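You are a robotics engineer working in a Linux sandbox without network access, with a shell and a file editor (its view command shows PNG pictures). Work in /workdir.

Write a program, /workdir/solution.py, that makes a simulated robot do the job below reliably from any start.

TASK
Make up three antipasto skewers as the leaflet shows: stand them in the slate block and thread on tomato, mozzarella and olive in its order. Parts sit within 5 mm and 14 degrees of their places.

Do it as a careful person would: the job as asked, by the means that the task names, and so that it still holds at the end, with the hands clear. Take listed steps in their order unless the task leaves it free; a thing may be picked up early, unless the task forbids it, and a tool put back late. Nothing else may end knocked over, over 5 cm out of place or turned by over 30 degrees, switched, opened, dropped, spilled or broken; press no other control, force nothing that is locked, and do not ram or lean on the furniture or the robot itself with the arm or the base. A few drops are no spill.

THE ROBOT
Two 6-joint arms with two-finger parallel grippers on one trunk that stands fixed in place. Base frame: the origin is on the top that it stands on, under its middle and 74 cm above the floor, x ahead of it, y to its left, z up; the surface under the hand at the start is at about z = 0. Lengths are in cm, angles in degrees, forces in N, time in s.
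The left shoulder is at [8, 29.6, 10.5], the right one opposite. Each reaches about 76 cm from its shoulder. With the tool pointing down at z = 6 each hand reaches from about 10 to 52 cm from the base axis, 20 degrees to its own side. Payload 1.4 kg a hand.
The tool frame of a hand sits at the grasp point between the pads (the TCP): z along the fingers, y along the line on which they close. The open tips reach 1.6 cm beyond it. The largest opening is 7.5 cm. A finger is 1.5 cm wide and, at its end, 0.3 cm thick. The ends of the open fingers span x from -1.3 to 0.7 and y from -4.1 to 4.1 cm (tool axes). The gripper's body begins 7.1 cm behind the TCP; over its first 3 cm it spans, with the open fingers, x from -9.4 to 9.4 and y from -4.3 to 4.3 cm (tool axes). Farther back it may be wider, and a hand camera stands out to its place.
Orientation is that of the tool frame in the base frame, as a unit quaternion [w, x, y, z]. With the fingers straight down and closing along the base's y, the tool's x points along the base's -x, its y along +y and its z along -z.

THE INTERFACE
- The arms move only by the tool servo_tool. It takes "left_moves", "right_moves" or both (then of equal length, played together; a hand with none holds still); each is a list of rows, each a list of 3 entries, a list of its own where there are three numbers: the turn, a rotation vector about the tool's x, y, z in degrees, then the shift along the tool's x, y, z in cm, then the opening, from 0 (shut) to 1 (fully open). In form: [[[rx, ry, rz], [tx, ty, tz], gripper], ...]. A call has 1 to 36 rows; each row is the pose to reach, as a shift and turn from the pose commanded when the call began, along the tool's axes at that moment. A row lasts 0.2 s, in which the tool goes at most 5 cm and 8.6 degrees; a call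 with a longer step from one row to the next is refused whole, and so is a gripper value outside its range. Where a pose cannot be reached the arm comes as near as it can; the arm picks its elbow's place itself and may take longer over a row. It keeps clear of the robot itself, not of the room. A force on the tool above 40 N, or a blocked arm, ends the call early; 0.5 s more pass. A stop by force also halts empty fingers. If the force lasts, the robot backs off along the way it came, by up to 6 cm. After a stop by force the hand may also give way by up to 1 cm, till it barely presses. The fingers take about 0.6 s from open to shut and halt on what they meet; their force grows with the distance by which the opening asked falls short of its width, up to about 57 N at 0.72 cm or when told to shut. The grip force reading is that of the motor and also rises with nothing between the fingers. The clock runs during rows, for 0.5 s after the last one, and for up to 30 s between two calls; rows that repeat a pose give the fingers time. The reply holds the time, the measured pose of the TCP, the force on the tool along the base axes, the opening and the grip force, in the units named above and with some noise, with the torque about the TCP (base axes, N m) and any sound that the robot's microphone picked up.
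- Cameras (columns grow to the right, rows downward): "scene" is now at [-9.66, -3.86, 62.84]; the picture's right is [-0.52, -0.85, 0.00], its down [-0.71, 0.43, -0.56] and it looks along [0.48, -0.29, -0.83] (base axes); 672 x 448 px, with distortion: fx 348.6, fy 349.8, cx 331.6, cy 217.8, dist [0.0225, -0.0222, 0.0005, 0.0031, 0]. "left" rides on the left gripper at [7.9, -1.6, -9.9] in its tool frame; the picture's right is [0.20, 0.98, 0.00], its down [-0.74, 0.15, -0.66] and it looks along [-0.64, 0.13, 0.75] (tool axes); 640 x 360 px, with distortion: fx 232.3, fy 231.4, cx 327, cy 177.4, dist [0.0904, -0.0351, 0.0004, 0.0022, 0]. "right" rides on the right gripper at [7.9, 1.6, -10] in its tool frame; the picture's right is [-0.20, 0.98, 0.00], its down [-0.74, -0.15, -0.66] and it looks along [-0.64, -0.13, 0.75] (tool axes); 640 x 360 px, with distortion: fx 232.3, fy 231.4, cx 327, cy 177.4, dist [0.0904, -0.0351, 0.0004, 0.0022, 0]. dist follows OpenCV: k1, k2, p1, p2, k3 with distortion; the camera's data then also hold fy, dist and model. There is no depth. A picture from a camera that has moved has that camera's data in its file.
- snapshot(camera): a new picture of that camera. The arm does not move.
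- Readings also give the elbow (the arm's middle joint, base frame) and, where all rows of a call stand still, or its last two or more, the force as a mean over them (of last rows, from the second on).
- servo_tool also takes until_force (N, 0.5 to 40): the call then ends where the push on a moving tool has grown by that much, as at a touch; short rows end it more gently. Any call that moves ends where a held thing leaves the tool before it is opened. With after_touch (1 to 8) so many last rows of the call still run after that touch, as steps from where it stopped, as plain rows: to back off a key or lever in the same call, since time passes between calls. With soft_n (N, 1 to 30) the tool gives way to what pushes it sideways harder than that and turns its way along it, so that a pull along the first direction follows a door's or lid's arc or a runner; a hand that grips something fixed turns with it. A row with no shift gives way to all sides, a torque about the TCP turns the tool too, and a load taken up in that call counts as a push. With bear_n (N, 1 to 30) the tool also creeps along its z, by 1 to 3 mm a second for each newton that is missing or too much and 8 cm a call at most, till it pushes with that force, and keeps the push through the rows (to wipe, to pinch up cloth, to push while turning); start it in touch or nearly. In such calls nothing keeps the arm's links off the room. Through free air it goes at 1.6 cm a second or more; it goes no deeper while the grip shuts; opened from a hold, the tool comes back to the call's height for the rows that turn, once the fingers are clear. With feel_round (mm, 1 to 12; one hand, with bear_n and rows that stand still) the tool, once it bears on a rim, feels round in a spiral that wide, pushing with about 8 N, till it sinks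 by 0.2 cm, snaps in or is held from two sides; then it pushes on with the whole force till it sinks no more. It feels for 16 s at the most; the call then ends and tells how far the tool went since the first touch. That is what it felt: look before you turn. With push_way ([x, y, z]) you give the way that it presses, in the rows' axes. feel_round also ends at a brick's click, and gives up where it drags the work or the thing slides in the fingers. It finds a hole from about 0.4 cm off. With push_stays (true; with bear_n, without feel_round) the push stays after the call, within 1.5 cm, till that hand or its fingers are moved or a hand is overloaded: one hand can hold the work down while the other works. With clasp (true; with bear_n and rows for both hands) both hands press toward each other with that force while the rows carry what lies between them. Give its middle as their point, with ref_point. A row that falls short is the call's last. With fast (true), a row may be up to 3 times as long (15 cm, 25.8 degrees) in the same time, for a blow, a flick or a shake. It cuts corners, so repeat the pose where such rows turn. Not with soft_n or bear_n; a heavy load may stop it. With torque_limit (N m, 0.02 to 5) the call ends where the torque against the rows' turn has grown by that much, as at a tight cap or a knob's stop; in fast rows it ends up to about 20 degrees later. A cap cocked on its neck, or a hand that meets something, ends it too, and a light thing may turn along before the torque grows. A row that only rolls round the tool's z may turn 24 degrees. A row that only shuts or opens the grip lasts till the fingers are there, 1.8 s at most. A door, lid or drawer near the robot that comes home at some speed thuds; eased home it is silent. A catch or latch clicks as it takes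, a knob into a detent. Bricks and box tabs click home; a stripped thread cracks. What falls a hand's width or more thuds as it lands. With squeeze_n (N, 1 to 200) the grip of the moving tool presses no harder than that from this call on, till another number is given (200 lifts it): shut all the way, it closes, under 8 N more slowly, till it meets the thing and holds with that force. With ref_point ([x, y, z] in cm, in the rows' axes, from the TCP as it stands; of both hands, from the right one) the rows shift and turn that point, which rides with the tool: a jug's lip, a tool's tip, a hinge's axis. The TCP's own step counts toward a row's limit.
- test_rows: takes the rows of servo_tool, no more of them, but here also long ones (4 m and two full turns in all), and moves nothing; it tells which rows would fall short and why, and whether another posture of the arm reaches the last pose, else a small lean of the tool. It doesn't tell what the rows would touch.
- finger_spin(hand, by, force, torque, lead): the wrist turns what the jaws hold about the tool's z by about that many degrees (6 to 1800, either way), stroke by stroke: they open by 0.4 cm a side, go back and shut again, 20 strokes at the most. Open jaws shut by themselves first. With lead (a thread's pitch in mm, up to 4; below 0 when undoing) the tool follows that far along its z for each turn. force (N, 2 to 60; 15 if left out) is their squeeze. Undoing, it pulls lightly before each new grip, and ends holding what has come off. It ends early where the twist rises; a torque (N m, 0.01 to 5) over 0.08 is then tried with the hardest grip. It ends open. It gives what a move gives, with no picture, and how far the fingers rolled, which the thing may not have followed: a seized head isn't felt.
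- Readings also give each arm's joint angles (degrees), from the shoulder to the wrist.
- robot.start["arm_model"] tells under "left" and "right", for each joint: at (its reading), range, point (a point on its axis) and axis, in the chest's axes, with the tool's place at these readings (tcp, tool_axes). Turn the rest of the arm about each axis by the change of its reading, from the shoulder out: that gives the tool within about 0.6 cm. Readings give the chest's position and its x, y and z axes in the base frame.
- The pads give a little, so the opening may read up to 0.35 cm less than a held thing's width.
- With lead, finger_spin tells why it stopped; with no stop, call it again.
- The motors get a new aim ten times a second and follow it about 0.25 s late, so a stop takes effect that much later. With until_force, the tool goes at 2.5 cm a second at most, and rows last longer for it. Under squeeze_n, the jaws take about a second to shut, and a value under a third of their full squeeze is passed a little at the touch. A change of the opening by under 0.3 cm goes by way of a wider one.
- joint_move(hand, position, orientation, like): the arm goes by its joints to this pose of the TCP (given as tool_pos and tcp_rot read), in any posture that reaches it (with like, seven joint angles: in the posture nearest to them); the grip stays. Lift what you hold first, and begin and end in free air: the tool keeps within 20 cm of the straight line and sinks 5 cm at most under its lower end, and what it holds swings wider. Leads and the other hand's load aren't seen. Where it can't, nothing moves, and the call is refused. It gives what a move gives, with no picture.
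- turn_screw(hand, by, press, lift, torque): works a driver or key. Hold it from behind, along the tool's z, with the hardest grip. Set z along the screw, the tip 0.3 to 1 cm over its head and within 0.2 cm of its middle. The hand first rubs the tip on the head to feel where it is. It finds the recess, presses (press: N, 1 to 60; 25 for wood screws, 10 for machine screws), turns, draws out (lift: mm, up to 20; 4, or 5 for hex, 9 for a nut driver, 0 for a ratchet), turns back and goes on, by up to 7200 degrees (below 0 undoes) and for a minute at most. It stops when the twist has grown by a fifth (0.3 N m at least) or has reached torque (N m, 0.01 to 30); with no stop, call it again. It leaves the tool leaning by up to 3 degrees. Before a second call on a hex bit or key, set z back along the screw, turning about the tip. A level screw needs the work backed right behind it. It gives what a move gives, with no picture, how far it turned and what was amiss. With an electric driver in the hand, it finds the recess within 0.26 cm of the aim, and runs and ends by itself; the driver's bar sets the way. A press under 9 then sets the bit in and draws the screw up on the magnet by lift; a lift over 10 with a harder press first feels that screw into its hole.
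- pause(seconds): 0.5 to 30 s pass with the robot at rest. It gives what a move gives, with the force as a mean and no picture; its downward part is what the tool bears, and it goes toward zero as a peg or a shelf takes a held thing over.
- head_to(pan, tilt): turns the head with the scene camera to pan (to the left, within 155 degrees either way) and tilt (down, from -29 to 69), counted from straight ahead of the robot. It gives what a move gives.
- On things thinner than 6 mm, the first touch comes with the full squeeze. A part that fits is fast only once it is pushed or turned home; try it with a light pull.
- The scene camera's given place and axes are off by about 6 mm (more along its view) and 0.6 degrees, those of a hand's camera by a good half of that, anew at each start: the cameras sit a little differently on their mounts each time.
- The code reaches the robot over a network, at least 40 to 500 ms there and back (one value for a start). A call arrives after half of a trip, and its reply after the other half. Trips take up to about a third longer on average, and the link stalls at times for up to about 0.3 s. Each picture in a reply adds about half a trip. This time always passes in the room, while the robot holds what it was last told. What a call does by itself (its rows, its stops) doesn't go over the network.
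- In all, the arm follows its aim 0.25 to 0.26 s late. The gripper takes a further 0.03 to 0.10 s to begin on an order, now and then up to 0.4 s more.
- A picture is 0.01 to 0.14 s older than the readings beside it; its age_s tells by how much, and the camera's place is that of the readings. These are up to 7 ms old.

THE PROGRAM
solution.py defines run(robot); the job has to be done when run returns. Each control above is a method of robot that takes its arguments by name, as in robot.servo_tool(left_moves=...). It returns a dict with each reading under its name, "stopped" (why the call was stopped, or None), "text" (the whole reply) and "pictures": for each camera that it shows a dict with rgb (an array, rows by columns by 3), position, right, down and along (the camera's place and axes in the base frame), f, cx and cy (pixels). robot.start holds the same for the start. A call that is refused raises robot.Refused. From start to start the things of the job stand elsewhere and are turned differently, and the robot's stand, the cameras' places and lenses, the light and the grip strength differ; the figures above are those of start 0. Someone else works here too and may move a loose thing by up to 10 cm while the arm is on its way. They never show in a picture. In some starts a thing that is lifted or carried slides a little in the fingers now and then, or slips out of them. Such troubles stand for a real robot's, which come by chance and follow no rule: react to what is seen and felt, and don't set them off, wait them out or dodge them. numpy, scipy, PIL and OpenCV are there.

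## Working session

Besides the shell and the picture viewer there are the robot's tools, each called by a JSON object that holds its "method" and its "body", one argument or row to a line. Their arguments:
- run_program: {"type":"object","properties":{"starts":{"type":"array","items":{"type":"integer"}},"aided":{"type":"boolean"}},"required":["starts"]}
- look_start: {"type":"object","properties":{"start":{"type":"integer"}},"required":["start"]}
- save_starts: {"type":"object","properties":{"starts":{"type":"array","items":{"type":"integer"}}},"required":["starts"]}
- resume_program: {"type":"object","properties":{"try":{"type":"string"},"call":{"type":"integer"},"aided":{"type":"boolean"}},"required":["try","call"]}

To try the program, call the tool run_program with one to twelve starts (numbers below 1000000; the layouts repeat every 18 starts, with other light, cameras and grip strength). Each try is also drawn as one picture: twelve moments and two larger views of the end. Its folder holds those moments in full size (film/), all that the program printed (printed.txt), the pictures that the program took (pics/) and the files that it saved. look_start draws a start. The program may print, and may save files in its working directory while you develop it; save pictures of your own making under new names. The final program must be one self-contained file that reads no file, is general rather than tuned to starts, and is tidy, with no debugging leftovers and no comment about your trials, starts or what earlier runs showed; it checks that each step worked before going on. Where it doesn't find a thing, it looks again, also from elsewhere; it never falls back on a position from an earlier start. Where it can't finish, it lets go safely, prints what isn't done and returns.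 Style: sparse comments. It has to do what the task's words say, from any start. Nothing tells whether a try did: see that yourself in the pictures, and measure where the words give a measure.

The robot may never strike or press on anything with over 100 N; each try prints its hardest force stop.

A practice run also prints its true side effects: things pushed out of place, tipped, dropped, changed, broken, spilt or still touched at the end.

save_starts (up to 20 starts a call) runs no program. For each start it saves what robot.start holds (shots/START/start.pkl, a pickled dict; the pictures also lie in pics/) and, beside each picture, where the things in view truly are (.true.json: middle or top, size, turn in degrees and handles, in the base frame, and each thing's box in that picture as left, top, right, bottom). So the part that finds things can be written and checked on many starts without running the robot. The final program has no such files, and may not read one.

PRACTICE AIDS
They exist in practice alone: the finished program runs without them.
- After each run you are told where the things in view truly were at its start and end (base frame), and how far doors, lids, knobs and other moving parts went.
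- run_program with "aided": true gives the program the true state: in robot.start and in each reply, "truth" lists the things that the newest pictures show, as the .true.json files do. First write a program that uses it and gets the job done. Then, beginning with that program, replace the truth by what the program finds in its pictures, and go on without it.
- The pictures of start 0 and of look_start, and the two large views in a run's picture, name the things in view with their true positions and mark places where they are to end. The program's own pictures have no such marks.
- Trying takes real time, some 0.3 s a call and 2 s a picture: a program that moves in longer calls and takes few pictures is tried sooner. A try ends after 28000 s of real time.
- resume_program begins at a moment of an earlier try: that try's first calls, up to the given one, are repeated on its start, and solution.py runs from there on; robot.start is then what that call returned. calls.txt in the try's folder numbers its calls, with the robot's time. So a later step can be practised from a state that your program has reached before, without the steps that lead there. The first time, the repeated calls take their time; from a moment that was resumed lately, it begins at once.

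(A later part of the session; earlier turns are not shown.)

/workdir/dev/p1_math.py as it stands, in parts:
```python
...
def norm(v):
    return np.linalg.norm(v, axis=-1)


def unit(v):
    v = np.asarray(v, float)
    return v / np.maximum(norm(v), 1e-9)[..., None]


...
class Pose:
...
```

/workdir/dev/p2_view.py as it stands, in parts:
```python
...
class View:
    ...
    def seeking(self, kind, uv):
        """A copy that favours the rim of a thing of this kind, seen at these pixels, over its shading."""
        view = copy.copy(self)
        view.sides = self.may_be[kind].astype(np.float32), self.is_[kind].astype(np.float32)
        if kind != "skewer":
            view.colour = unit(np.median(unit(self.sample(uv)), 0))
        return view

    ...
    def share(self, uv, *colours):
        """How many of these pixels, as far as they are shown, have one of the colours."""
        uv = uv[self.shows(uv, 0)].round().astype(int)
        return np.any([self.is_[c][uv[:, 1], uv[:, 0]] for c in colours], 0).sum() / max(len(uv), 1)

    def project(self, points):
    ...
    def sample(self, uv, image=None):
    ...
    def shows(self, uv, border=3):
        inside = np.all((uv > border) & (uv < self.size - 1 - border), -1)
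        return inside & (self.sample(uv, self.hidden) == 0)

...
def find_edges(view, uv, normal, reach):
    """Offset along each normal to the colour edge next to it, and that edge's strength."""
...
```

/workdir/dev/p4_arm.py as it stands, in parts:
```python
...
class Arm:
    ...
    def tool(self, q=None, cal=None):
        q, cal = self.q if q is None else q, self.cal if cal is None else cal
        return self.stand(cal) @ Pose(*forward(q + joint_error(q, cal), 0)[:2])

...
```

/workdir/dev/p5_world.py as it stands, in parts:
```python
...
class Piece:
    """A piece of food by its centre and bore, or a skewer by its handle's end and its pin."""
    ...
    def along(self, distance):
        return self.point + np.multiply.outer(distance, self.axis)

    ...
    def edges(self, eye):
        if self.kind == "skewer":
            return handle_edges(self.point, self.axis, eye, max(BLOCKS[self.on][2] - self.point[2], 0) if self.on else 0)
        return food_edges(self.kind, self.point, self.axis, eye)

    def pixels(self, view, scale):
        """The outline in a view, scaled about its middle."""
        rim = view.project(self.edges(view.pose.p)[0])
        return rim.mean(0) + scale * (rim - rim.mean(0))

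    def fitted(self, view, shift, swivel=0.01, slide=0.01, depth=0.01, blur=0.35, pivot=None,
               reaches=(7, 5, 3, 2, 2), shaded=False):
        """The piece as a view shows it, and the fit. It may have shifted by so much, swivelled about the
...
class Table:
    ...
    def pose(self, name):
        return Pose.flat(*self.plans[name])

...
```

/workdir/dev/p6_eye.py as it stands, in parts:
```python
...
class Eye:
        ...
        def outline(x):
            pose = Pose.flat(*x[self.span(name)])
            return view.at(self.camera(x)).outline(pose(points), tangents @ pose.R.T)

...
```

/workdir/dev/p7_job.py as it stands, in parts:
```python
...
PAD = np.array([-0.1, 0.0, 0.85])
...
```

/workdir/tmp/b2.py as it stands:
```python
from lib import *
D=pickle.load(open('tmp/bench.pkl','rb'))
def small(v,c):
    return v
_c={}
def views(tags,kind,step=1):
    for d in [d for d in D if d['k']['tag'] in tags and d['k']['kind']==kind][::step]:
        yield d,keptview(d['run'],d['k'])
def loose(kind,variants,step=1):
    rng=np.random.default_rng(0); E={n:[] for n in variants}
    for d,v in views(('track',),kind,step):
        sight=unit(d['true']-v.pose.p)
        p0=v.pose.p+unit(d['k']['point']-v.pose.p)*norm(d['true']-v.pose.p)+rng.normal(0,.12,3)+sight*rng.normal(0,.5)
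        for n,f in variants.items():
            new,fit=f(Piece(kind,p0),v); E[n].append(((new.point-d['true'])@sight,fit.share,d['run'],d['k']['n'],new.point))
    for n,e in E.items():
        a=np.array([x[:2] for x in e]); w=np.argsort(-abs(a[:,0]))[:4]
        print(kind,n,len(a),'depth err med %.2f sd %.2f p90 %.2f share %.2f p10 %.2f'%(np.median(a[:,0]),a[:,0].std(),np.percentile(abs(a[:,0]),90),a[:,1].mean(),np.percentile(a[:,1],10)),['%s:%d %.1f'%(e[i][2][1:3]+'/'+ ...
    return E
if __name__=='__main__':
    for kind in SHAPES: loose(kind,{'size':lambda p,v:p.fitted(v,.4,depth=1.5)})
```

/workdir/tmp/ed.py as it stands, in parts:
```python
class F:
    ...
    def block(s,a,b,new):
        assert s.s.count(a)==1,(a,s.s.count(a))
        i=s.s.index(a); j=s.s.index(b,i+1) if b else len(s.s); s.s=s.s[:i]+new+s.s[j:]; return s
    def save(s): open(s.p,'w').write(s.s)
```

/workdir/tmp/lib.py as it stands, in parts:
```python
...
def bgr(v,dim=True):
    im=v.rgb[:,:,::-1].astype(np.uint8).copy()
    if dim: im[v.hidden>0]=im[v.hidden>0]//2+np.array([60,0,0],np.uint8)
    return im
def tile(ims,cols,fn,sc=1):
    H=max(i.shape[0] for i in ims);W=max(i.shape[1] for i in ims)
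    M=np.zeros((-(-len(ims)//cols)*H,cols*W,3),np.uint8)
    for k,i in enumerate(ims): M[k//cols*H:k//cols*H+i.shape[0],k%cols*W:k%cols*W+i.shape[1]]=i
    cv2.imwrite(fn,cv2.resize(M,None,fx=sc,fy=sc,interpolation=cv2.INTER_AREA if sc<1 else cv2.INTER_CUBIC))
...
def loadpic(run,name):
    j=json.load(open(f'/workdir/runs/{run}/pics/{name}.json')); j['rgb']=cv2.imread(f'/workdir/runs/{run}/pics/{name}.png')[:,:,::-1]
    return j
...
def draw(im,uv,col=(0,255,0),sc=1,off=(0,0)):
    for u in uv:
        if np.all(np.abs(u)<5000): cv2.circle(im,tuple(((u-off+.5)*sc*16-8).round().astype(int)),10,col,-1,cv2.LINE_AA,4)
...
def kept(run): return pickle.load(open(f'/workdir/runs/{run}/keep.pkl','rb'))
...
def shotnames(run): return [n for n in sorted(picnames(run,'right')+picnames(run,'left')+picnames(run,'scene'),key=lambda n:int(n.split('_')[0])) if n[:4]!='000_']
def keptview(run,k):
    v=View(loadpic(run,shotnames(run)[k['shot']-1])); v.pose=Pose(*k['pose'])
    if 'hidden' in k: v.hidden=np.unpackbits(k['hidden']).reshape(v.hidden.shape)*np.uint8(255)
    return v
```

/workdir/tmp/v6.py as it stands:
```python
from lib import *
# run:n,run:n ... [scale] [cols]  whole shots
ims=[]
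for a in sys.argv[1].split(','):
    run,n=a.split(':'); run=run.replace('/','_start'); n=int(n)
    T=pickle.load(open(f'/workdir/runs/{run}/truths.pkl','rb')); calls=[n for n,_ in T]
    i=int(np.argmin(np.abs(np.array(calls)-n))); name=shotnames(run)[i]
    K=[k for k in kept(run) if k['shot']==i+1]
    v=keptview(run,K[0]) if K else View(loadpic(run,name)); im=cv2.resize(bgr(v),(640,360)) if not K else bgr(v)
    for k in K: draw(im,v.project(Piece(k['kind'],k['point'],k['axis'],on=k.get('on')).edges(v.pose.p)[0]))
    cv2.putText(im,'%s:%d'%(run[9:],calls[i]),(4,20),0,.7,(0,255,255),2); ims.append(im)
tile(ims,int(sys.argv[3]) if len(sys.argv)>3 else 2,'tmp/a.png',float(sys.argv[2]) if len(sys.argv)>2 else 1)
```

```bash
cd /workdir && awk '$1>=50' runs/029_start133/out.txt | grep -v " sight \|audit" | cut -c1-200 | head -50; PYTHONPATH=$PYTHONPATH:tmp python3 tmp/v6.py 029/133:62,029/133:66,029/133:70,029/133:75 1.2 2
```

```text
50   regard skewer 0.93 39 moved [-0.03  0.03  0.01] depth 0.04 at [1.99 0.05 9.15] 0.21
50 align [ 0.2  -0.08  0.01] 
54   regard skewer 0.95 40 moved [-0.01  0.    0.01] depth 0.04 at [1.98 0.05 9.16] 0.21
54 align [ 0.04 -0.05 -0.14] 
59   regard skewer 0.95 40 moved [-0. -0.  0.] depth 0.01 at [1.98 0.05 9.17] 0.21
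59 align [ 0.03 -0.05 -0.06] 
61 down False [ 0.04 -0.03 -0.02] [ 0.05 -0.03 -0.03] 27 33
64 there skewer 25 0.76 True [ 0.02 -0.03 -0.01] (array([ 32.5, -34.7,   7.7]), 0)
64 PLACED skewer 0
65   grasp skewer [ 10.7  -13.48   0.6 ] lean 15.0 pitch 15.0 yaw -10.0 2.08
67 track skewer 33 33 True [0.02 0.04 0.  ] [ 10.72 -13.44   0.6 ] 0.0 (array([ 11. , -13.1,   7.3]), 0)
69 track skewer 33 33 True [0.02 0.01 0.  ] [ 10.74 -13.43   0.6 ] 0.0 (array([ 11. , -13.1,   7.3]), 0)
73 SLID skewer 26 42 31 42 [ 1.17  1.64 -1.57] 11.0
73   regard skewer 0.74 31 moved [-1.52 -0.32  2.03] depth -0.01 at [ 0.55 -0.29 11.14] 0.19
73 SETBACK the skewer sits badly in the hand
75     test right hand would fall short: row 14 (row 14: joint 6 at its end (1 is at the shoulder); short by 1.1 cm and 107.0 degrees; another posture of the arm reaches the last pose)
78 SETBACK the skewer sits badly in the hand
83 SETBACK the skewer sits badly in the hand
87 SETBACK the skewer sits badly in the hand
91 SETBACK the skewer sits badly in the hand
95 SETBACK the skewer sits badly in the hand
99 SETBACK the skewer sits badly in the hand
103 SETBACK the skewer sits badly in the hand
107 SETBACK the skewer sits badly in the hand
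111 SETBACK the skewer sits badly in the hand
111 NOT DONE the skewer sits badly in the hand
111 Traceback (most recent call last):
  File "solution.py", line 1869, in run
    Job(SPY).run()
    ~~~~~~~~~~~~^^
  File "solution.py", line 1818, in run
    self.withdraw()
    ~~~~~~~~~~~~~^^
  File "solution.py", line 1793, in withdraw
    self.put_down()
    ~~~~~~~~~~~~~^^
  File "solution.py", line 1630, in put_down
    pose = self.parking()
  File "solution.py", line 1504, in parking
    places = spot + np.outer(half_height(held.kind, R @ held.axis), UP) - R @ held.point
                             ~~~~~~~~~~~^^^^^^^^^^^^^^^^^^^^^^^^^^
  File "solution.py", line 492, in half_height
    a, c, h = SHAPES[kind]
              ~~~~~~^^^^^^
KeyError: 'skewer'
111 cpu 34.17752456 pictures 32
```

View /workdir/tmp/a.png

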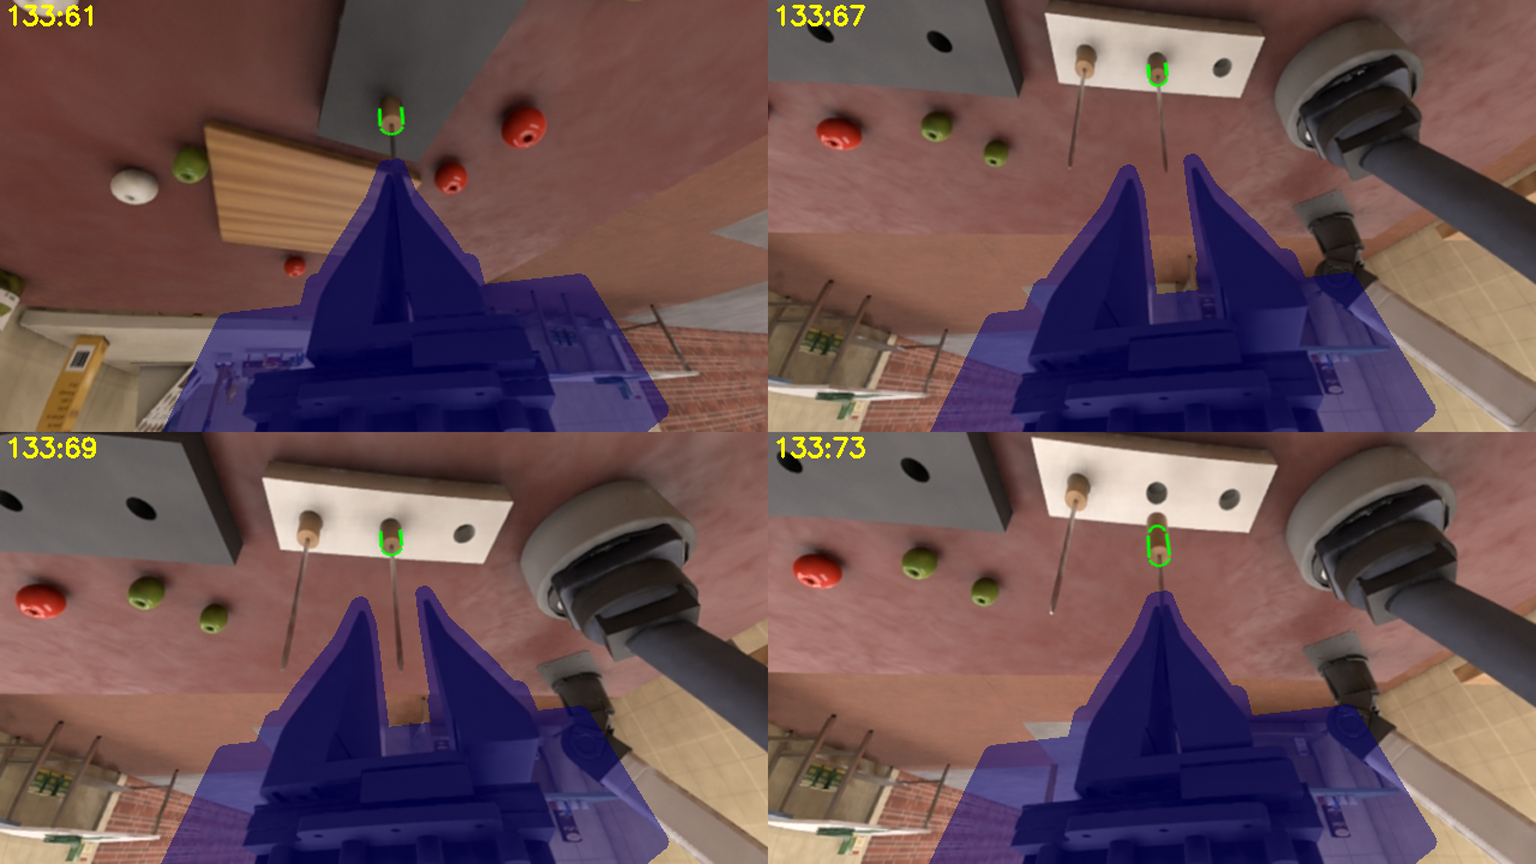

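```bash
cd /workdir && cat tmp/c1.py; ls tmp/*.py | tr '\n' ' '; PYTHONPATH=$PYTHONPATH:tmp python3 tmp/c1.py 029/133:43,029/133:50,029/133:61,029/133:73 60,80,6,4
```

```text
from lib import *
# crops of kept views: run:n,... W,H,scale,cols
ims=[];W,H,sc,cols=map(int,sys.argv[2].split(','))
for a in sys.argv[1].split(','):
    run,n=a.split(':'); run=run.replace('/','_start')
    for k in kept(run):
        if k['n']==int(n):
            v=keptview(run,k); p=Piece(k['kind'],k['point'],k['axis'],on=k.get('on')); uv=v.project(p.edges(v.pose.p)[0])
            o=np.clip(uv.mean(0)-[W/2,H/2],0,v.size-[W,H]).astype(int)
            im=cv2.resize(bgr(v,False)[o[1]:o[1]+H,o[0]:o[0]+W],None,fx=sc,fy=sc,interpolation=cv2.INTER_CUBIC)
            draw(im,uv[v.shows(uv)],(0,255,0),sc,o); draw(im,uv[~v.shows(uv)],(255,0,0),sc,o)
            cv2.putText(im,'%s:%s'%(run[9:],n),(4,16),0,.5,(0,255,255),1); ims.append(im)
tile(ims,cols,'tmp/a.png')
tmp/b1.py tmp/b2.py tmp/b3.py tmp/b4.py tmp/b5.py tmp/b6.py tmp/b7.py tmp/c1.py tmp/cal.py tmp/col.py tmp/dims.py tmp/e1.py tmp/e2.py tmp/e22.py tmp/e23.py tmp/e24.py tmp/e25.py tmp/e26.py tmp/e3.py tmp/e4.py tmp/e5.py tmp/e_a.py tmp/e_b.py tmp/ed.py tmp/fitm.py tmp/g.py tmp/lib.py tmp/moves.py tmp/r1.py tmp/r2.py tmp/r2t.py tmp/r3.py tmp/r4.py tmp/r5.py tmp/sum.py tmp/t1.py tmp/t2.py tmp/t3.py tmp/t4.py tmp/t5.py tmp/t6.py tmp/t7.py tmp/t8.py tmp/t9.py tmp/tile.py tmp/tl.py tmp/u1.py tmp/u2.py tmp/u3.py tmp/u4.py tmp/u5.py tmp/u6.py tmp/u7.py tmp/v1.py tmp/v10.py tmp/v2.py tmp/v3.py tmp/v4.py tmp/v5.py tmp/v6.py tmp/v7.py tmp/v8.py tmp/v9.py tmp/w1.py tmp/w2.py tmp/w3.py tmp/w4.py tmp/x1.py tmp/x2.py tmp/x3.py tmp/x4.py tmp/x5.py tmp/x6.py tmp/x7.py tmp/z.py 
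```

View /workdir/tmp/a.png

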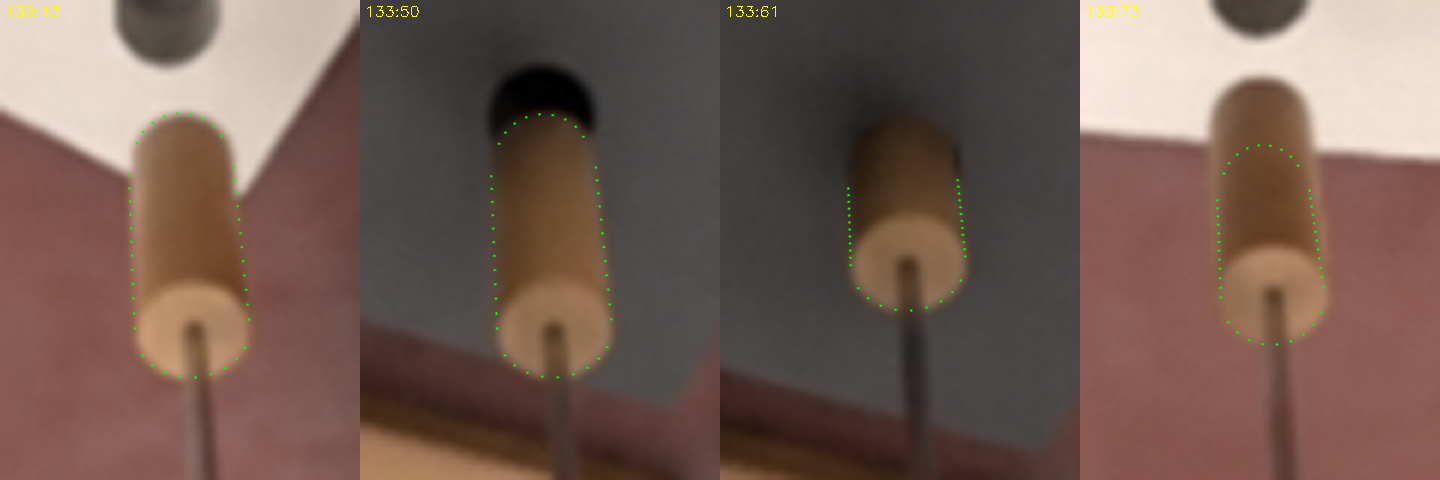

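```bash
cd /workdir && cat > tmp/s1.py <<'EOF'
from lib import *
run='029_start133'; k=[k for k in kept(run) if k['n']==73][0]
v=keptview(run,k); tool=Pose(*k['tool'])
seen=Piece('skewer',tool([2.07,.03,9.11]),tool(PAD)-tool([2.07,.03,9.11]))
new,fit=seen.fitted(v,0.2,1.5,0.1,depth=0.2,pivot=tool(PAD)); print(fit.count,fit.seen,fit.x)
ims=[];sc=6;W,H=60,80
uv=v.project(seen.edges(v.pose.p)[0]); o=(uv.mean(0)-[W/2,H/2]).astype(int)
for img in (bgr(v,False),np.dstack([v.is_['skewer']*255]*3).astype(np.uint8)):
    im=cv2.resize(img[o[1]:o[1]+H,o[0]:o[0]+W],None,fx=sc,fy=sc,interpolation=cv2.INTER_NEAREST)
    draw(im,uv,(255,0,0),sc,o); u2=v.project(new.edges(v.pose.p)[0]); draw(im,u2,(0,255,0),sc,o)
    u,n=v.outline(*new.edges(v.pose.p)); n*=np.sign(np.sum(n*(u-u.mean(0)),1))[:,None]
    off,st=find_edges(v.seeking('skewer',u),u,n,2); draw(im,u+off[:,None]*n,(0,0,255),sc,o)
    ims.append(im)
print(off,st*100)
tile(ims,2,'tmp/a.png',1.5)
EOF
PYTHONPATH=$PYTHONPATH:tmp python3 tmp/s1.py; grep -h "regard skewer" runs/02[1346]_*/out.txt | awk '{print int($4*20)/20}' | sort | uniq -c | tr '\n' ' '; grep -h SLID runs/0*/out.txt | cut -c1-100
```

```text
24 42 [ 0.    0.06  0.01 -0.61  0.24 -0.    0.    0.02 -0.  ]
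[-0.38 -1.88  0.58 -1.85 -1.8  -1.76 -1.42 -1.23 -1.16 -0.78  0.36 -1.52 -0.14 -0.13 -0.67  0.56 -2.04 -2.08 -1.93 -1.65 -1.77 -1.12 -2.15 -0.49 -0.33 -0.01  0.24  0.48
 -0.29  0.17  0.25  0.06 -0.06  0.41  0.29  0.05  0.02 -0.27 -0.12  0.05  0.17  0.33] [26.53 28.7   3.73 27.49 27.37 29.81 31.91 30.01 30.92 18.6   5.29 15.71  8.36 43.98 26.43 17.57 37.06 36.66 31.13 33.64 32.02 16.8  22.47 33.14 12.23 14.27 14.04  1.77
  7.48 17.46 35.12 37.34 32.62  9.66  9.57 26.35 11.35 78.37 60.6  24.51 46.43  9.36]
      1 0.65       1 0.7       3 0.75       8 0.8      20 0.85      37 0.9     115 0.95      71 1 76 SLID [ 1.54 -0.25 13.47] [-0.13  0.01 -0.99] 0.6904761904761905 29
76 SLID [ 2.74 -0.03  8.75] [-0.3  -0.01 -0.95] 0.9047619047619048 38
88 SLID [ 1.74 -0.48 12.75] [-0.1   0.02 -1.  ] 0.6428571428571429 27
88 SLID [ 2.67 -0.11 11.08] [-0.18 -0.   -0.98] 0.7619047619047619 32
88 SLID [ 2.82 -0.03  8.42] [-0.28  0.01 -0.96] 0.9047619047619048 38
104 SLID [ 2.49 -0.17 11.49] [-0.18  0.   -0.98] 0.7380952380952381 31
104 SLID [ 2.42 -0.15 10.02] [-0.2   0.01 -0.98] 0.8809523809523809 37
389 SLID [ 0.14 -0.16  0.43] [0.98 0.01 0.18] 0.8421052631578947 16
648 SLID [0.72 0.18 0.48] [-0.54  0.39 -0.74] 0.7368421052631579 14
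648 SLID [0.61 0.14 0.47] [-0.56  0.36 -0.74] 0.8888888888888888 16
44 SLID [ 3.03  0.15 11.72] [-0.25  0.   -0.97] 0.6904761904761905 29
44 SLID [2.79 0.08 8.68] [-0.3   0.   -0.95] 0.9047619047619048 38
50 SLID [ 2.71  0.33 12.51] [-0.18 -0.03 -0.98] 0.6666666666666666 28
50 SLID [ 3.15  0.07 10.42] [-0.27  0.01 -0.96] 0.7857142857142857 33
50 SLID [2.84 0.06 8.51] [-0.29 -0.   -0.96] 0.9047619047619048 38
151 SLID [ 0.36 -0.25  0.1 ] [-0.15 -0.59 -0.79] 0.7272727272727273 8
151 SLID [-0.73 -0.09  2.1 ] [-0.12 -0.62 -0.78] 0.8461538461538461 11
449 SLID olive 10 13 15 17 [-0.44  0.15 -0.25] 1.0
206 SLID tomato 10 17 14 17 [-0.12  0.01  0.2 ] 1.0
413 SLID olive 10 19 16 16 [-0.05 -0.03  0.05] 0.0
425 SLID olive 11 14 16 16 [-0.01 -0.01 -0.02] 1.0
274 SLID mozzarella 12 17 15 16 [-0.03 -0.01  0.02] 0.0
296 SLID mozzarella 9 14 12 13 [-0.07  0.03  0.28] 1.0
216 SLID mozzarella 9 18 12 18 [-0.05  0.35 -0.4 ] 0.0
221 SLID mozzarella 9 17 14 14 [0.01 0.29 0.99] 1.0
283 SLID mozzarella 11 14 15 17 [-0.02  0.04 -0.01] 1.0
326 SLID mozzarella 10 18 15 18 [ 0.07 -0.03 -0.42] 0.0
265 SLID mozzarella 2 17 11 21 [-0.01 -0.2  -0.83] 1.0
269 SLID mozzarella 12 22 15 18 [-0.37 -0.07  0.52] 0.0
400 SLID tomato 13 17 19 19 [-0.06  0.02  0.06] 0.0
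279 SLID mozzarella 12 17 15 17 [ 0.05 -0.01 -0.05] 0.0
290 SLID mozzarella 11 15 14 15 [-0.02  0.02 -0.02] 0.0
220 SLID mozzarella 11 16 13 15 [-0.15 -0.    0.15] 0.0
73 SLID skewer 26 42 31 42 [ 1.17  1.64 -1.57] 11.0
```

View /workdir/tmp/a.png

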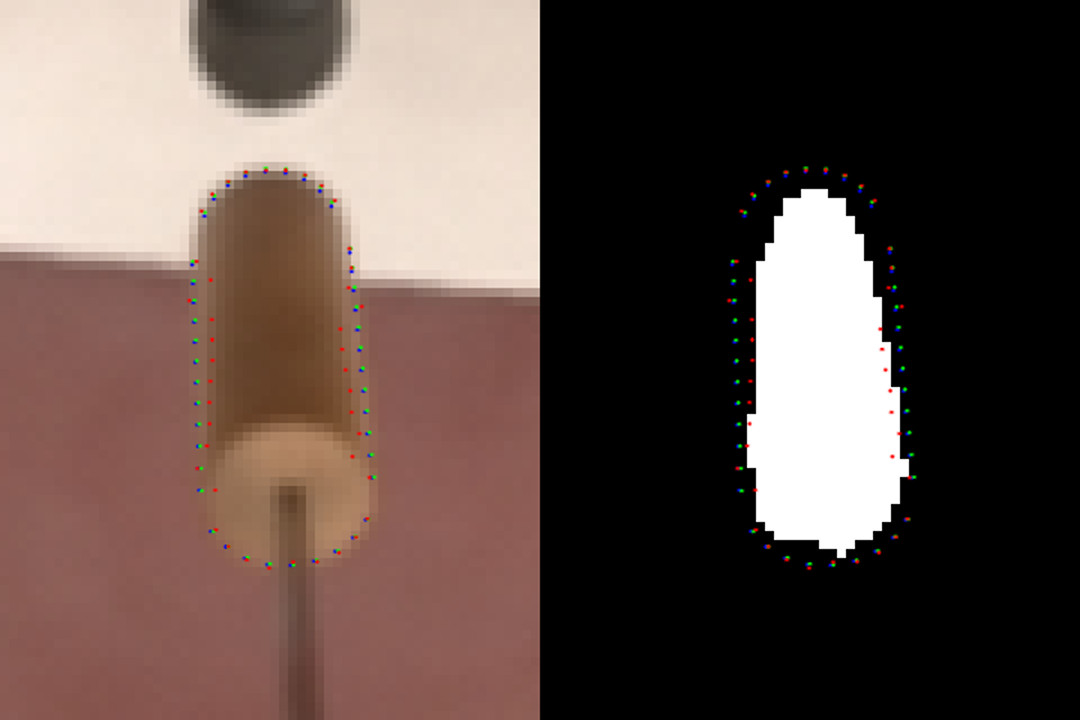

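```bash
cd /workdir && cat > tmp/s2.py <<'EOF'
from lib import *
import lib
cases=[]
for d in sorted(glob.glob('/workdir/runs/02[13469]_*')):
    run=os.path.basename(d)
    for k in kept(run):
        if k['kind']=='skewer' and k['tag'] in('held','track','down','there') and 'hidden' in k: cases.append((run,k))
run='029_start133'; k=[k for k in kept(run) if k['n']==73][0]; tool=Pose(*k['tool']); k['point']=tool([2.07,.03,9.11]); k['axis']=unit(tool(PAD)-k['point'])
print(len(cases))
old=View.seeking
def seek2(self,kind,uv):
    v=old(self,kind,uv); v.colour=unit(np.median(unit(self.sample(uv)),0)); return v
def seek3(self,kind,uv):
    v=seek2(self,kind,uv); v.sides=(v.sides[0],v.sides[1]*.5); return v
V={'old':old,'food':seek2,'food,outer.5':seek3}
res={n:[] for n in V}; rng=np.random.default_rng(0)
for run,k in cases:
    v=keptview(run,k); p=Piece('skewer',k['point'],k['axis'],on=k.get('on')); ds=rng.normal(0,.1,(2,3))*[1,1,k['tag']=='held']
    for n,f in V.items():
        View.seeking=f; out=[]
        for d in ds:
            s=Piece('skewer',p.point+d,p.axis,on=p.on)
            new,fit=s.fitted(v,0.2,1.5,0.1,depth=0.2,pivot=p.along(8.6)) if k['tag']=='held' else s.fitted(v,[.25,.25,.01])
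            out.append(np.r_[fit.share,v.project(new.along(1.75))-v.project(p.along(1.75))])
        res[n].append(out)
tags=np.array([k['tag'] for _,k in cases])
for n in V:
    A=np.array(res[n])
    for t in ('held','track','down','there'):
        a=A[tags==t]; print(n,t,len(a),'share pct',np.percentile(a[...,0],[0,2,10,50]),'repeat px',np.percentile(norm(a[:,0,1:]-a[:,1,1:]),[50,95,100]),'vs old',a[...,1:].mean((0,1)),np.percentile(norm(a[...,1:]),[50,95,100]))
    print(A[-1,:,0])
EOF
OMP_NUM_THREADS=1 PYTHONPATH=$PYTHONPATH:tmp timeout 560 python3 tmp/s2.py
```

```text
552
old held 261 share pct [0.57 0.76 0.86 0.98] repeat px [0.02 0.05 4.03] vs old [ 0.   -0.02] [0.02 0.08 4.04]
old track 151 share pct [0.85 0.88 0.91 0.94] repeat px [0.01 0.04 0.07] vs old [ 0. -0.] [0.01 0.04 0.26]
old down 66 share pct [0.73 0.73 0.79 0.91] repeat px [0.02 0.05 0.05] vs old [0.01 0.04] [0.04 0.09 0.15]
old there 74 share pct [0.64 0.67 0.7  0.88] repeat px [0.02 0.05 0.09] vs old [-0.01 -0.04] [0.03 0.06 4.74]
[0.67 0.57]
food held 261 share pct [0.62 0.7  0.83 0.95] repeat px [0.02 0.14 4.23] vs old [-0.01 -0.24] [0.1  2.54 4.15]
food track 151 share pct [0.09 0.61 0.85 0.97] repeat px [0.02 1.3  3.67] vs old [-0.03  0.2 ] [0.1  2.54 6.1 ]
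food down 66 share pct [0.73 0.82 0.88 0.94] repeat px [0.02 0.05 0.08] vs old [0.01 0.19] [0.19 0.3  0.53]
food there 74 share pct [0.73 0.76 0.85 0.94] repeat px [0.01 0.05 0.09] vs old [0.01 0.16] [0.16 0.25 0.3 ]
[0.62 0.71]
food,outer.5 held 261 share pct [0.6  0.69 0.83 0.95] repeat px [0.02 0.1  4.21] vs old [-0.01 -0.24] [0.1  2.5  4.13]
food,outer.5 track 151 share pct [0.09 0.61 0.85 0.97] repeat px [0.02 1.16 3.67] vs old [-0.03  0.2 ] [0.1  2.54 6.12]
food,outer.5 down 66 share pct [0.73 0.82 0.88 0.94] repeat px [0.02 0.04 0.08] vs old [0.01 0.19] [0.19 0.3  0.55]
food,outer.5 there 74 share pct [0.73 0.79 0.85 0.94] repeat px [0.02 0.05 0.08] vs old [0.01 0.16] [0.16 0.25 0.3 ]
[0.6  0.69]
```

```bash
cd /workdir && mkdir -p bak/dev029 && cp dev/p*.py bak/dev029/ && cat tmp/ed.py && cat > tmp/s3.py <<'EOF'
from lib import *
out={}
for d in sorted(glob.glob('/workdir/runs/02[13469]_*')):
    run=os.path.basename(d)
    for k in kept(run):
        if k['kind']=='skewer' and 'hidden' in k:
            v=keptview(run,k); p=Piece('skewer',k['point'],k['axis'],on=k.get('on'))
            out.setdefault(k['tag'],[]).append(v.share(p.pixels(v,.5),'skewer'))
for t,a in out.items(): print(t,np.percentile(a,[0,1,5,10,50]))
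EOF
PYTHONPATH=$PYTHONPATH:tmp python3 tmp/s3.py
```

```text
class F:
    def __init__(s,p): s.p='/workdir/dev/'+p; s.s=open(s.p).read()
    def sub(s,a,b):
        assert s.s.count(a)==1,(a,s.s.count(a)); s.s=s.s.replace(a,b); return s
    def block(s,a,b,new):
        assert s.s.count(a)==1,(a,s.s.count(a))
        i=s.s.index(a); j=s.s.index(b,i+1) if b else len(s.s); s.s=s.s[:i]+new+s.s[j:]; return s
    def save(s): open(s.p,'w').write(s.s)
track [0.   0.   0.   0.91 0.97]
held [0.   0.01 1.   1.   1.  ]
down [0.61 0.84 1.   1.   1.  ]
there [0.39 0.73 0.94 1.   1.  ]
```

```bash
cd /workdir && cat > tmp/s3.py <<'EOF'
from lib import *
ims=[]
for d in sorted(glob.glob('/workdir/runs/02[13469]_*')):
    run=os.path.basename(d)
    for k in kept(run):
        if k['kind']=='skewer' and 'hidden' in k:
            v=keptview(run,k); p=Piece('skewer',k['point'],k['axis'],on=k.get('on')); uv=p.pixels(v,.5)
            s=v.share(uv,'skewer')
            if s<.75:
                l=np.log(np.median(v.sample(uv,v.rgb),0)+8); print(run,k['n'],k['tag'],round(s,2),v.shows(uv,0).sum(),np.exp(l)-8,l[:2]-l[1:]); ims.append(bgr(v))
tile(ims[::3][:6],3,'tmp/a.png',.7)
EOF
PYTHONPATH=$PYTHONPATH:tmp python3 tmp/s3.py
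```

```text
021_start111 72 track 0.0 33 [195.37 158.47 122.97] [0.2  0.24]
021_start111 79 held 0.64 42 [172.53 133.06  98.31] [0.25 0.28]
021_start115 93 down 0.61 33 [126.71 103.15  82.71] [0.19 0.2 ]
021_start115 96 there 0.39 33 [149.44 122.76 100.76] [0.19 0.18]
021_start118 29 track 0.0 33 [171.17 134.84 107.69] [0.23 0.21]
021_start118 31 track 0.0 33 [167.95 132.97 100.07] [0.22 0.27]
021_start118 37 held 0.0 42 [147.35 110.63  82.53] [0.27 0.27]
021_start118 61 track 0.0 33 [224.44 189.25 145.62] [0.16 0.25]
021_start118 63 track 0.0 33 [224.03 186.34 144.35] [0.18 0.24]
021_start118 67 held 0.0 42 [178.19 140.06 107.56] [0.23 0.25]
021_start118 79 track 0.0 33 [199.75 166.53 129.86] [0.17 0.24]
021_start118 81 track 0.0 33 [207.49 170.15 129.81] [0.19 0.26]
021_start118 85 held 0.0 42 [189.98 148.95 111.62] [0.23 0.27]
024_start122 44 held 0.62 42 [107.69  77.39  54.92] [0.3  0.31]
024_start122 107 track 0.0 33 [169.8  136.09 104.3 ] [0.21 0.25]
024_start122 109 track 0.0 33 [167.69 134.31 101.67] [0.21 0.26]
024_start122 113 held 0.02 42 [157.93 120.22  89.59] [0.26 0.27]
```

View /workdir/tmp/a.png

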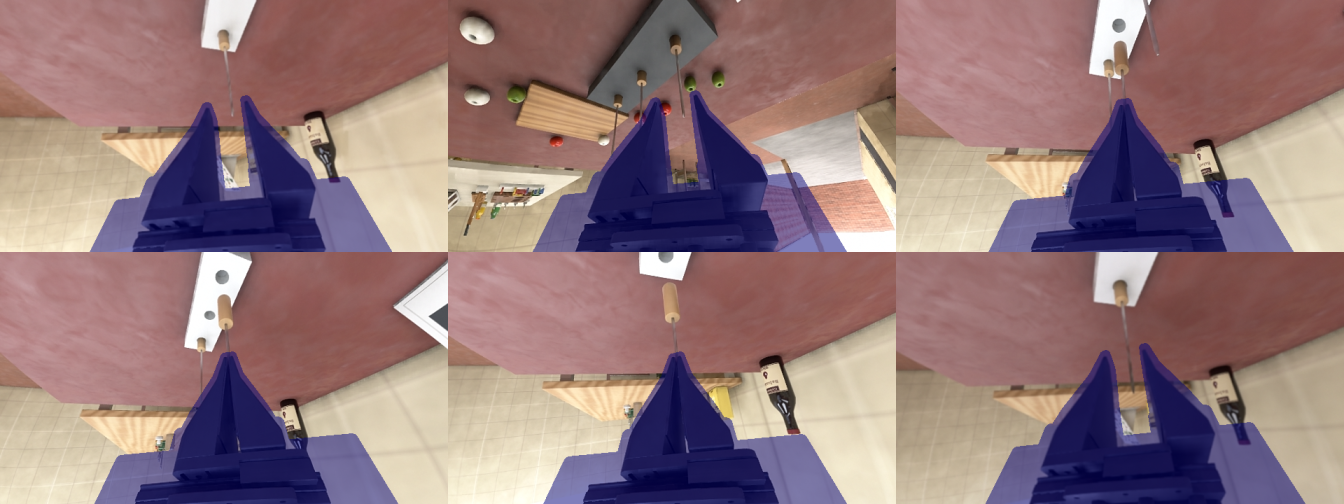

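```bash
cd /workdir && cat > tmp/s4.py <<'EOF'
from lib import *
for d in sorted(glob.glob('/workdir/runs/02[14]_*')):
    run=os.path.basename(d); A=[]
    for name in [n for n in shotnames(run) if 'scene' not in n][::3]:
        rgb=loadpic(run,name)['rgb'].astype(np.float32)[::2,::2]
        log=np.log(cv2.GaussianBlur(rgb,(0,0),.5)+8); rg,gb,light=log[...,0]-log[...,1],log[...,1]-log[...,2],log.max(2)
        grey=(np.abs(rg-.03)<.15)&(np.abs(gb-.01)<.13)&(light>4)
        table=(rg>.25)&(rg<.75)&(gb<.16)
        A.append([np.median(rg[grey]),np.median(gb[grey]),np.median(rg[table]),np.median(gb[table])])
    A=np.array(A); p=np.percentile(A,[0,50,100],axis=0).T
    print(run,'grey rg',p[0],'gb',p[1],'table rg',p[2],'gb',p[3])
EOF
PYTHONPATH=$PYTHONPATH:tmp python3 tmp/s4.py
```

```text
021_start108 grey rg [-0.02 -0.02  0.02] gb [-0.    0.01  0.02] table rg [0.29 0.32 0.38] gb [0.02 0.03 0.06]
021_start111 grey rg [0.01 0.02 0.07] gb [-0.02 -0.    0.01] table rg [0.32 0.35 0.41] gb [0.01 0.02 0.03]
021_start112 grey rg [0.04 0.05 0.12] gb [0.   0.03 0.05] table rg [0.38 0.45 0.47] gb [0.05 0.08 0.09]
021_start113 grey rg [0.   0.02 0.08] gb [0.04 0.06 0.1 ] table rg [0.3  0.36 0.4 ] gb [0.08 0.11 0.12]
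021_start114 grey rg [0.03 0.04 0.06] gb [0.04 0.04 0.05] table rg [0.33 0.41 0.45] gb [0.05 0.08 0.1 ]
021_start115 grey rg [0.02 0.04 0.07] gb [0.02 0.05 0.1 ] table rg [0.3  0.33 0.41] gb [0.05 0.07 0.1 ]
021_start118 grey rg [0.   0.03 0.06] gb [-0.03 -0.    0.12] table rg [0.31 0.34 0.4 ] gb [-0.    0.01  0.03]
021_start120 grey rg [0.   0.01 0.08] gb [0.   0.02 0.05] table rg [0.31 0.34 0.41] gb [0.03 0.04 0.07]
021_start125 grey rg [0.02 0.04 0.08] gb [0.   0.03 0.09] table rg [0.3  0.38 0.44] gb [0.03 0.06 0.08]
024_start109 grey rg [-0.03 -0.01  0.02] gb [-0.02  0.02  0.04] table rg [0.32 0.36 0.38] gb [0.04 0.06 0.08]
024_start116 grey rg [0.03 0.05 0.08] gb [0.   0.03 0.07] table rg [0.35 0.4  0.46] gb [0.02 0.04 0.07]
024_start117 grey rg [0.02 0.03 0.06] gb [0.02 0.05 0.08] table rg [0.33 0.35 0.44] gb [0.06 0.07 0.1 ]
024_start119 grey rg [0.01 0.03 0.06] gb [0.04 0.07 0.08] table rg [0.34 0.38 0.45] gb [0.09 0.1  0.13]
024_start121 grey rg [0.02 0.04 0.05] gb [0.01 0.05 0.06] table rg [0.3  0.4  0.46] gb [0.07 0.08 0.15]
024_start122 grey rg [0.02 0.03 0.07] gb [-0.04 -0.01  0.11] table rg [0.32 0.36 0.43] gb [0.   0.02 0.05]
024_start123 grey rg [0.06 0.07 0.09] gb [0.05 0.07 0.1 ] table rg [0.37 0.41 0.47] gb [0.08 0.1  0.12]
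024_start124 grey rg [-0.06 -0.05 -0.01] gb [-0.01  0.    0.09] table rg [0.31 0.33 0.35] gb [0.03 0.04 0.05]
024_start125 grey rg [0.03 0.03 0.09] gb [0.02 0.03 0.09] table rg [0.3  0.35 0.44] gb [0.03 0.05 0.08]
024_start131 grey rg [0.   0.01 0.04] gb [0.01 0.02 0.11] table rg [0.29 0.36 0.4 ] gb [0.03 0.05 0.08]
```

```bash
cd /workdir && head -c 900 tmp/b7.py; echo; echo ----; head -c 1200 tmp/b6.py; echo; echo ---; head -c 600 tmp/b5.py
```

```text
import glob,re,numpy as np
E={}
for f in glob.glob('runs/02[34]_start*/out.txt'):
    kind=None;last=None
    for l in open(f):
        m=re.search(r'regard (\w+)',l)
        if m: kind=m.group(1)
        m=re.search(r"'err', array\(\[(.*?)\]",l)
        if m: last=np.array([float(x) for x in m.group(1).split(',')])
        if ' onto ' in l and last is not None: E.setdefault(kind,[]).append(last*[1,-1 if int(f.split('start')[1].split('/')[0])%18 in(5,6,17) else 1,1]); last=None
for k,v in E.items(): print(k,len(v),np.median(v,0).round(2),np.std(v,0).round(2),np.abs(v).max(0))

----
from b5 import *
for kind in ('tomato','olive'): loose(kind,{'prom':variant(prom=(.8,13)),'under':variant(under=11),'under+prom':variant(under=11,prom=(.8,13))})
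for kind in SHAPES:
    A,B=variant(1),variant(1,unmask=2,prom=(.8,13)); d_=[]
    for d,v in views(('held',),kind,2):
        tool=Pose(*d['k']['tool']); p=Piece(kind,d['k']['point'],d['k']['axis'])
        a,b=A(p,v,tool),B(p,v,tool); s=1 if (tool.inv()@v.pose).p[1]>0 else -1
        F=about(2,heading(p.point-v.pose.p))
        if a[1].share>.85: d_.append(np.r_[((b[0].point-a[0].point)@F)*[1,s,1],b[1].share])
    print(kind,np.median(d_,0),np.std(d_,0),np.min(d_,0)[3])

---
from b2 import *
import lib
src=open('dev/p2_view.py').read(); src=src[src.index('def find_edges'):src.index('class Fit')]
E0=lib.food_edges
W={'tomato':2.85,'mozzarella':2.8,'olive':2.05}
def variant(held=False,**k):
    s=src
    if k.get('prom'):
        s=s.replace("    t, spots, strength = t[2:n + 2]","    if food:\n        peaks = np.maximum(peaks - %f * ndimage.grey_opening(slope, (1, %d))[:, 1:-1], 0)\n    t, spots, strength = t[2:n + 2]"%k['prom'])
    if k.get('outer'): s=s.replace("(1 - 0.9 * outer)","(1 - 0.9 * outer) * (1 - %f * food * view.sample(spots + %f * normal[:, None], vie
```

```bash
cd /workdir && cat > tmp/s5.py <<'EOF'
from lib import *
out={}
for d in sorted(glob.glob('/workdir/runs/02[14]_*')):
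    run=os.path.basename(d)
    for k in kept(run)[::2]:
        if 'hidden' in k:
            v=keptview(run,k); p=Piece(k['kind'],k['point'],k['axis'],on=k.get('on'))
            if v.shows(p.pixels(v,.55)).sum()>8: out.setdefault(k['kind'],[]).append([v.share(p.pixels(v,.55),k['kind']),v.share(p.pixels(v,1.5),k['kind'])])
for t,a in out.items(): a=np.array(a); print(t,len(a),np.percentile(a[:,0],[0,1,2,5,10,50]),'outside',np.percentile(a[:,1],[50,90,99]))
EOF
export PYTHONPATH=$PYTHONPATH:tmp; python3 tmp/s5.py > tmp/o1.txt & 
sleep 3; cat > tmp/e_c.py <<'EOF'
from ed import F
F('p2_view.py').block('''        """Sorts pixels by colour''','''        plain = ''','''        """Sorts pixels by colour, with greys and the table as white balance and exposure."""
        log = np.log(cv2.GaussianBlur(self.rgb, (0, 0), 0.8) + 8)
        rg, gb, light = log[..., 0] - log[..., 1], log[..., 1] - log[..., 2], log.max(2)
        grey = (np.abs(rg - 0.03) < 0.15) & (np.abs(gb - 0.02) < 0.12) & (light > 4.0)
        table = (rg > 0.26) & (rg < 0.75) & (gb < 0.19)
        if grey.sum() > 500:
            rg = rg - np.median(rg[grey])
        if table.sum() > 500:
            gb = gb - np.median(gb[table]) + 0.03
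        light = light - np.median(light[table] if table.sum() > 500 else light)
''').save()
EOF
python3 tmp/e_c.py; python3 tmp/s5.py; wait; cat tmp/o1.txt
```

```text
skewer 226 [0.52 0.85 0.88 0.91 0.91 1.  ] outside [0.   0.   0.11]
tomato 260 [0.   0.63 0.7  0.78 0.81 0.94] outside [0. 0. 0.]
olive 252 [0.   0.   0.2  0.79 0.84 1.  ] outside [0.   0.   0.04]
mozzarella 268 [0.   0.   0.41 0.55 0.8  1.  ] outside [0.   0.21 0.5 ]
skewer 226 [0.   0.   0.01 0.89 0.91 1.  ] outside [0.  0.  0.1]
tomato 260 [0.   0.66 0.71 0.78 0.81 0.94] outside [0. 0. 0.]
olive 252 [0.   0.   0.2  0.79 0.84 1.  ] outside [0.   0.   0.04]
mozzarella 268 [0.   0.   0.42 0.64 0.86 1.  ] outside [0.   0.21 0.5 ]
```

```bash
cd /workdir && export PYTHONPATH=$PYTHONPATH:tmp; cat > tmp/s6.py <<'EOF'
from lib import *
A=[]
for d in sorted(glob.glob('/workdir/runs/02[14]_*')):
    run=os.path.basename(d)
    for k in kept(run)[::2]:
        if 'hidden' in k and k['kind']=='mozzarella':
            v=keptview(run,k); p=Piece(k['kind'],k['point'],k['axis'],on=k.get('on')); uv=p.pixels(v,.55); uv=uv[v.shows(uv)]
            if len(uv)>8 and v.share(uv,'mozzarella')<.8:
                log = np.log(cv2.GaussianBlur(v.rgb, (0, 0), 0.8) + 8)
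                rg, gb, light = log[..., 0] - log[..., 1], log[..., 1] - log[..., 2], log.max(2)
                grey = (np.abs(rg - 0.03) < 0.15) & (np.abs(gb - 0.02) < 0.12) & (light > 4.0); table = (rg > 0.26) & (rg < 0.75) & (gb < 0.19)
                f=[np.percentile(v.sample(uv,a.astype(np.float32)),[10,50,90]) for a in(rg-np.median(rg[grey]),gb-np.median(gb[table])+.03,light-np.median(light[table]))]
                print(run,k['n'],k['tag'],round(v.share(uv,'mozzarella'),2),*f)
EOF
python3 tmp/s6.py
```

```text
021_start113 255 held 0.78 [-0.    0.01  0.03] [-0.01  0.05  0.07] [-0.13  0.17  0.35]
021_start115 200 held 0.72 [-0.01  0.01  0.02] [0.03 0.06 0.08] [-0.15  0.01  0.14]
021_start115 267 held 0.64 [0.   0.03 0.04] [0.04 0.09 0.11] [-0.36  0.    0.1 ]
021_start115 272 held 0.67 [0.01 0.03 0.05] [0.04 0.08 0.11] [-0.3   0.    0.17]
021_start115 294 held 0.42 [0.01 0.04 0.06] [0.05 0.11 0.13] [-0.48 -0.16  0.1 ]
021_start115 299 held 0.47 [0.01 0.04 0.06] [0.06 0.09 0.13] [-0.52 -0.14  0.12]
021_start120 265 track 0.75 [-0.01  0.04  0.06] [0.04 0.1  0.14] [-0.11  0.05  0.29]
021_start125 198 held 0.45 [0.01 0.02 0.06] [0.05 0.07 0.1 ] [-0.3  -0.12  0.17]
021_start125 268 track 0.0 [0.19 0.21 0.23] [0.16 0.31 0.34] [-0.44 -0.13 -0.07]
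021_start125 283 track 0.72 [-0.04  0.01  0.08] [0.   0.05 0.12] [-0.32  0.16  0.43]
021_start125 291 held 0.48 [0.02 0.04 0.1 ] [0.05 0.1  0.17] [-0.38 -0.1  -0.01]
021_start125 337 track 0.78 [-0.    0.03  0.08] [0.04 0.09 0.12] [-0.17  0.07  0.39]
021_start125 362 held 0.52 [0.01 0.02 0.06] [0.06 0.08 0.11] [-0.31 -0.05  0.13]
021_start125 370 held 0.65 [-0.01  0.01  0.04] [0.05 0.07 0.1 ] [-0.26  0.    0.25]
024_start109 238 held 0.69 [-0.03  0.01  0.03] [0.02 0.06 0.09] [-0.22  0.17  0.45]
024_start121 258 track 0.0 [0.26 0.28 0.29] [0.03 0.04 0.04] [-0.04 -0.03 -0.02]
024_start122 273 there 0.0 [0.19 0.46 0.98] [-0.02  0.07  0.26] [-0.48 -0.22  0.18]
024_start122 279 there 0.0 [0.35 0.41 1.08] [0.01 0.04 0.32] [-0.02  0.    0.35]
024_start122 293 track 0.0 [0.26 0.26 0.27] [0.02 0.02 0.03] [0.   0.02 0.03]
024_start125 191 held 0.44 [0.   0.02 0.06] [0.05 0.07 0.1 ] [-0.31 -0.15  0.16]
024_start125 225 held 0.5 [0.06 0.07 0.1 ] [0.08 0.1  0.12] [-0.22 -0.1   0.08]
024_start125 270 examine 0.75 [-0.01  0.02  0.06] [-0.02  0.01  0.04] [-0.26  0.29  0.46]
024_start125 273 examine 0.61 [-0.03  0.04  0.14] [-0.    0.09  0.18] [-0.39  0.11  0.47]
024_start125 294 held 0.41 [0.01 0.04 0.09] [0.07 0.08 0.11] [-0.45 -0.18  0.06]
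024_start125 310 held 0.64 [0.   0.02 0.05] [0.06 0.08 0.09] [-0.31  0.02  0.15]
024_start125 316 held 0.64 [-0.    0.01  0.03] [0.05 0.07 0.08] [-0.23  0.08  0.25]
024_start131 236 held 0.5 [-0.02  0.    0.05] [0.04 0.06 0.1 ] [-0.23 -0.09  0.25]
```

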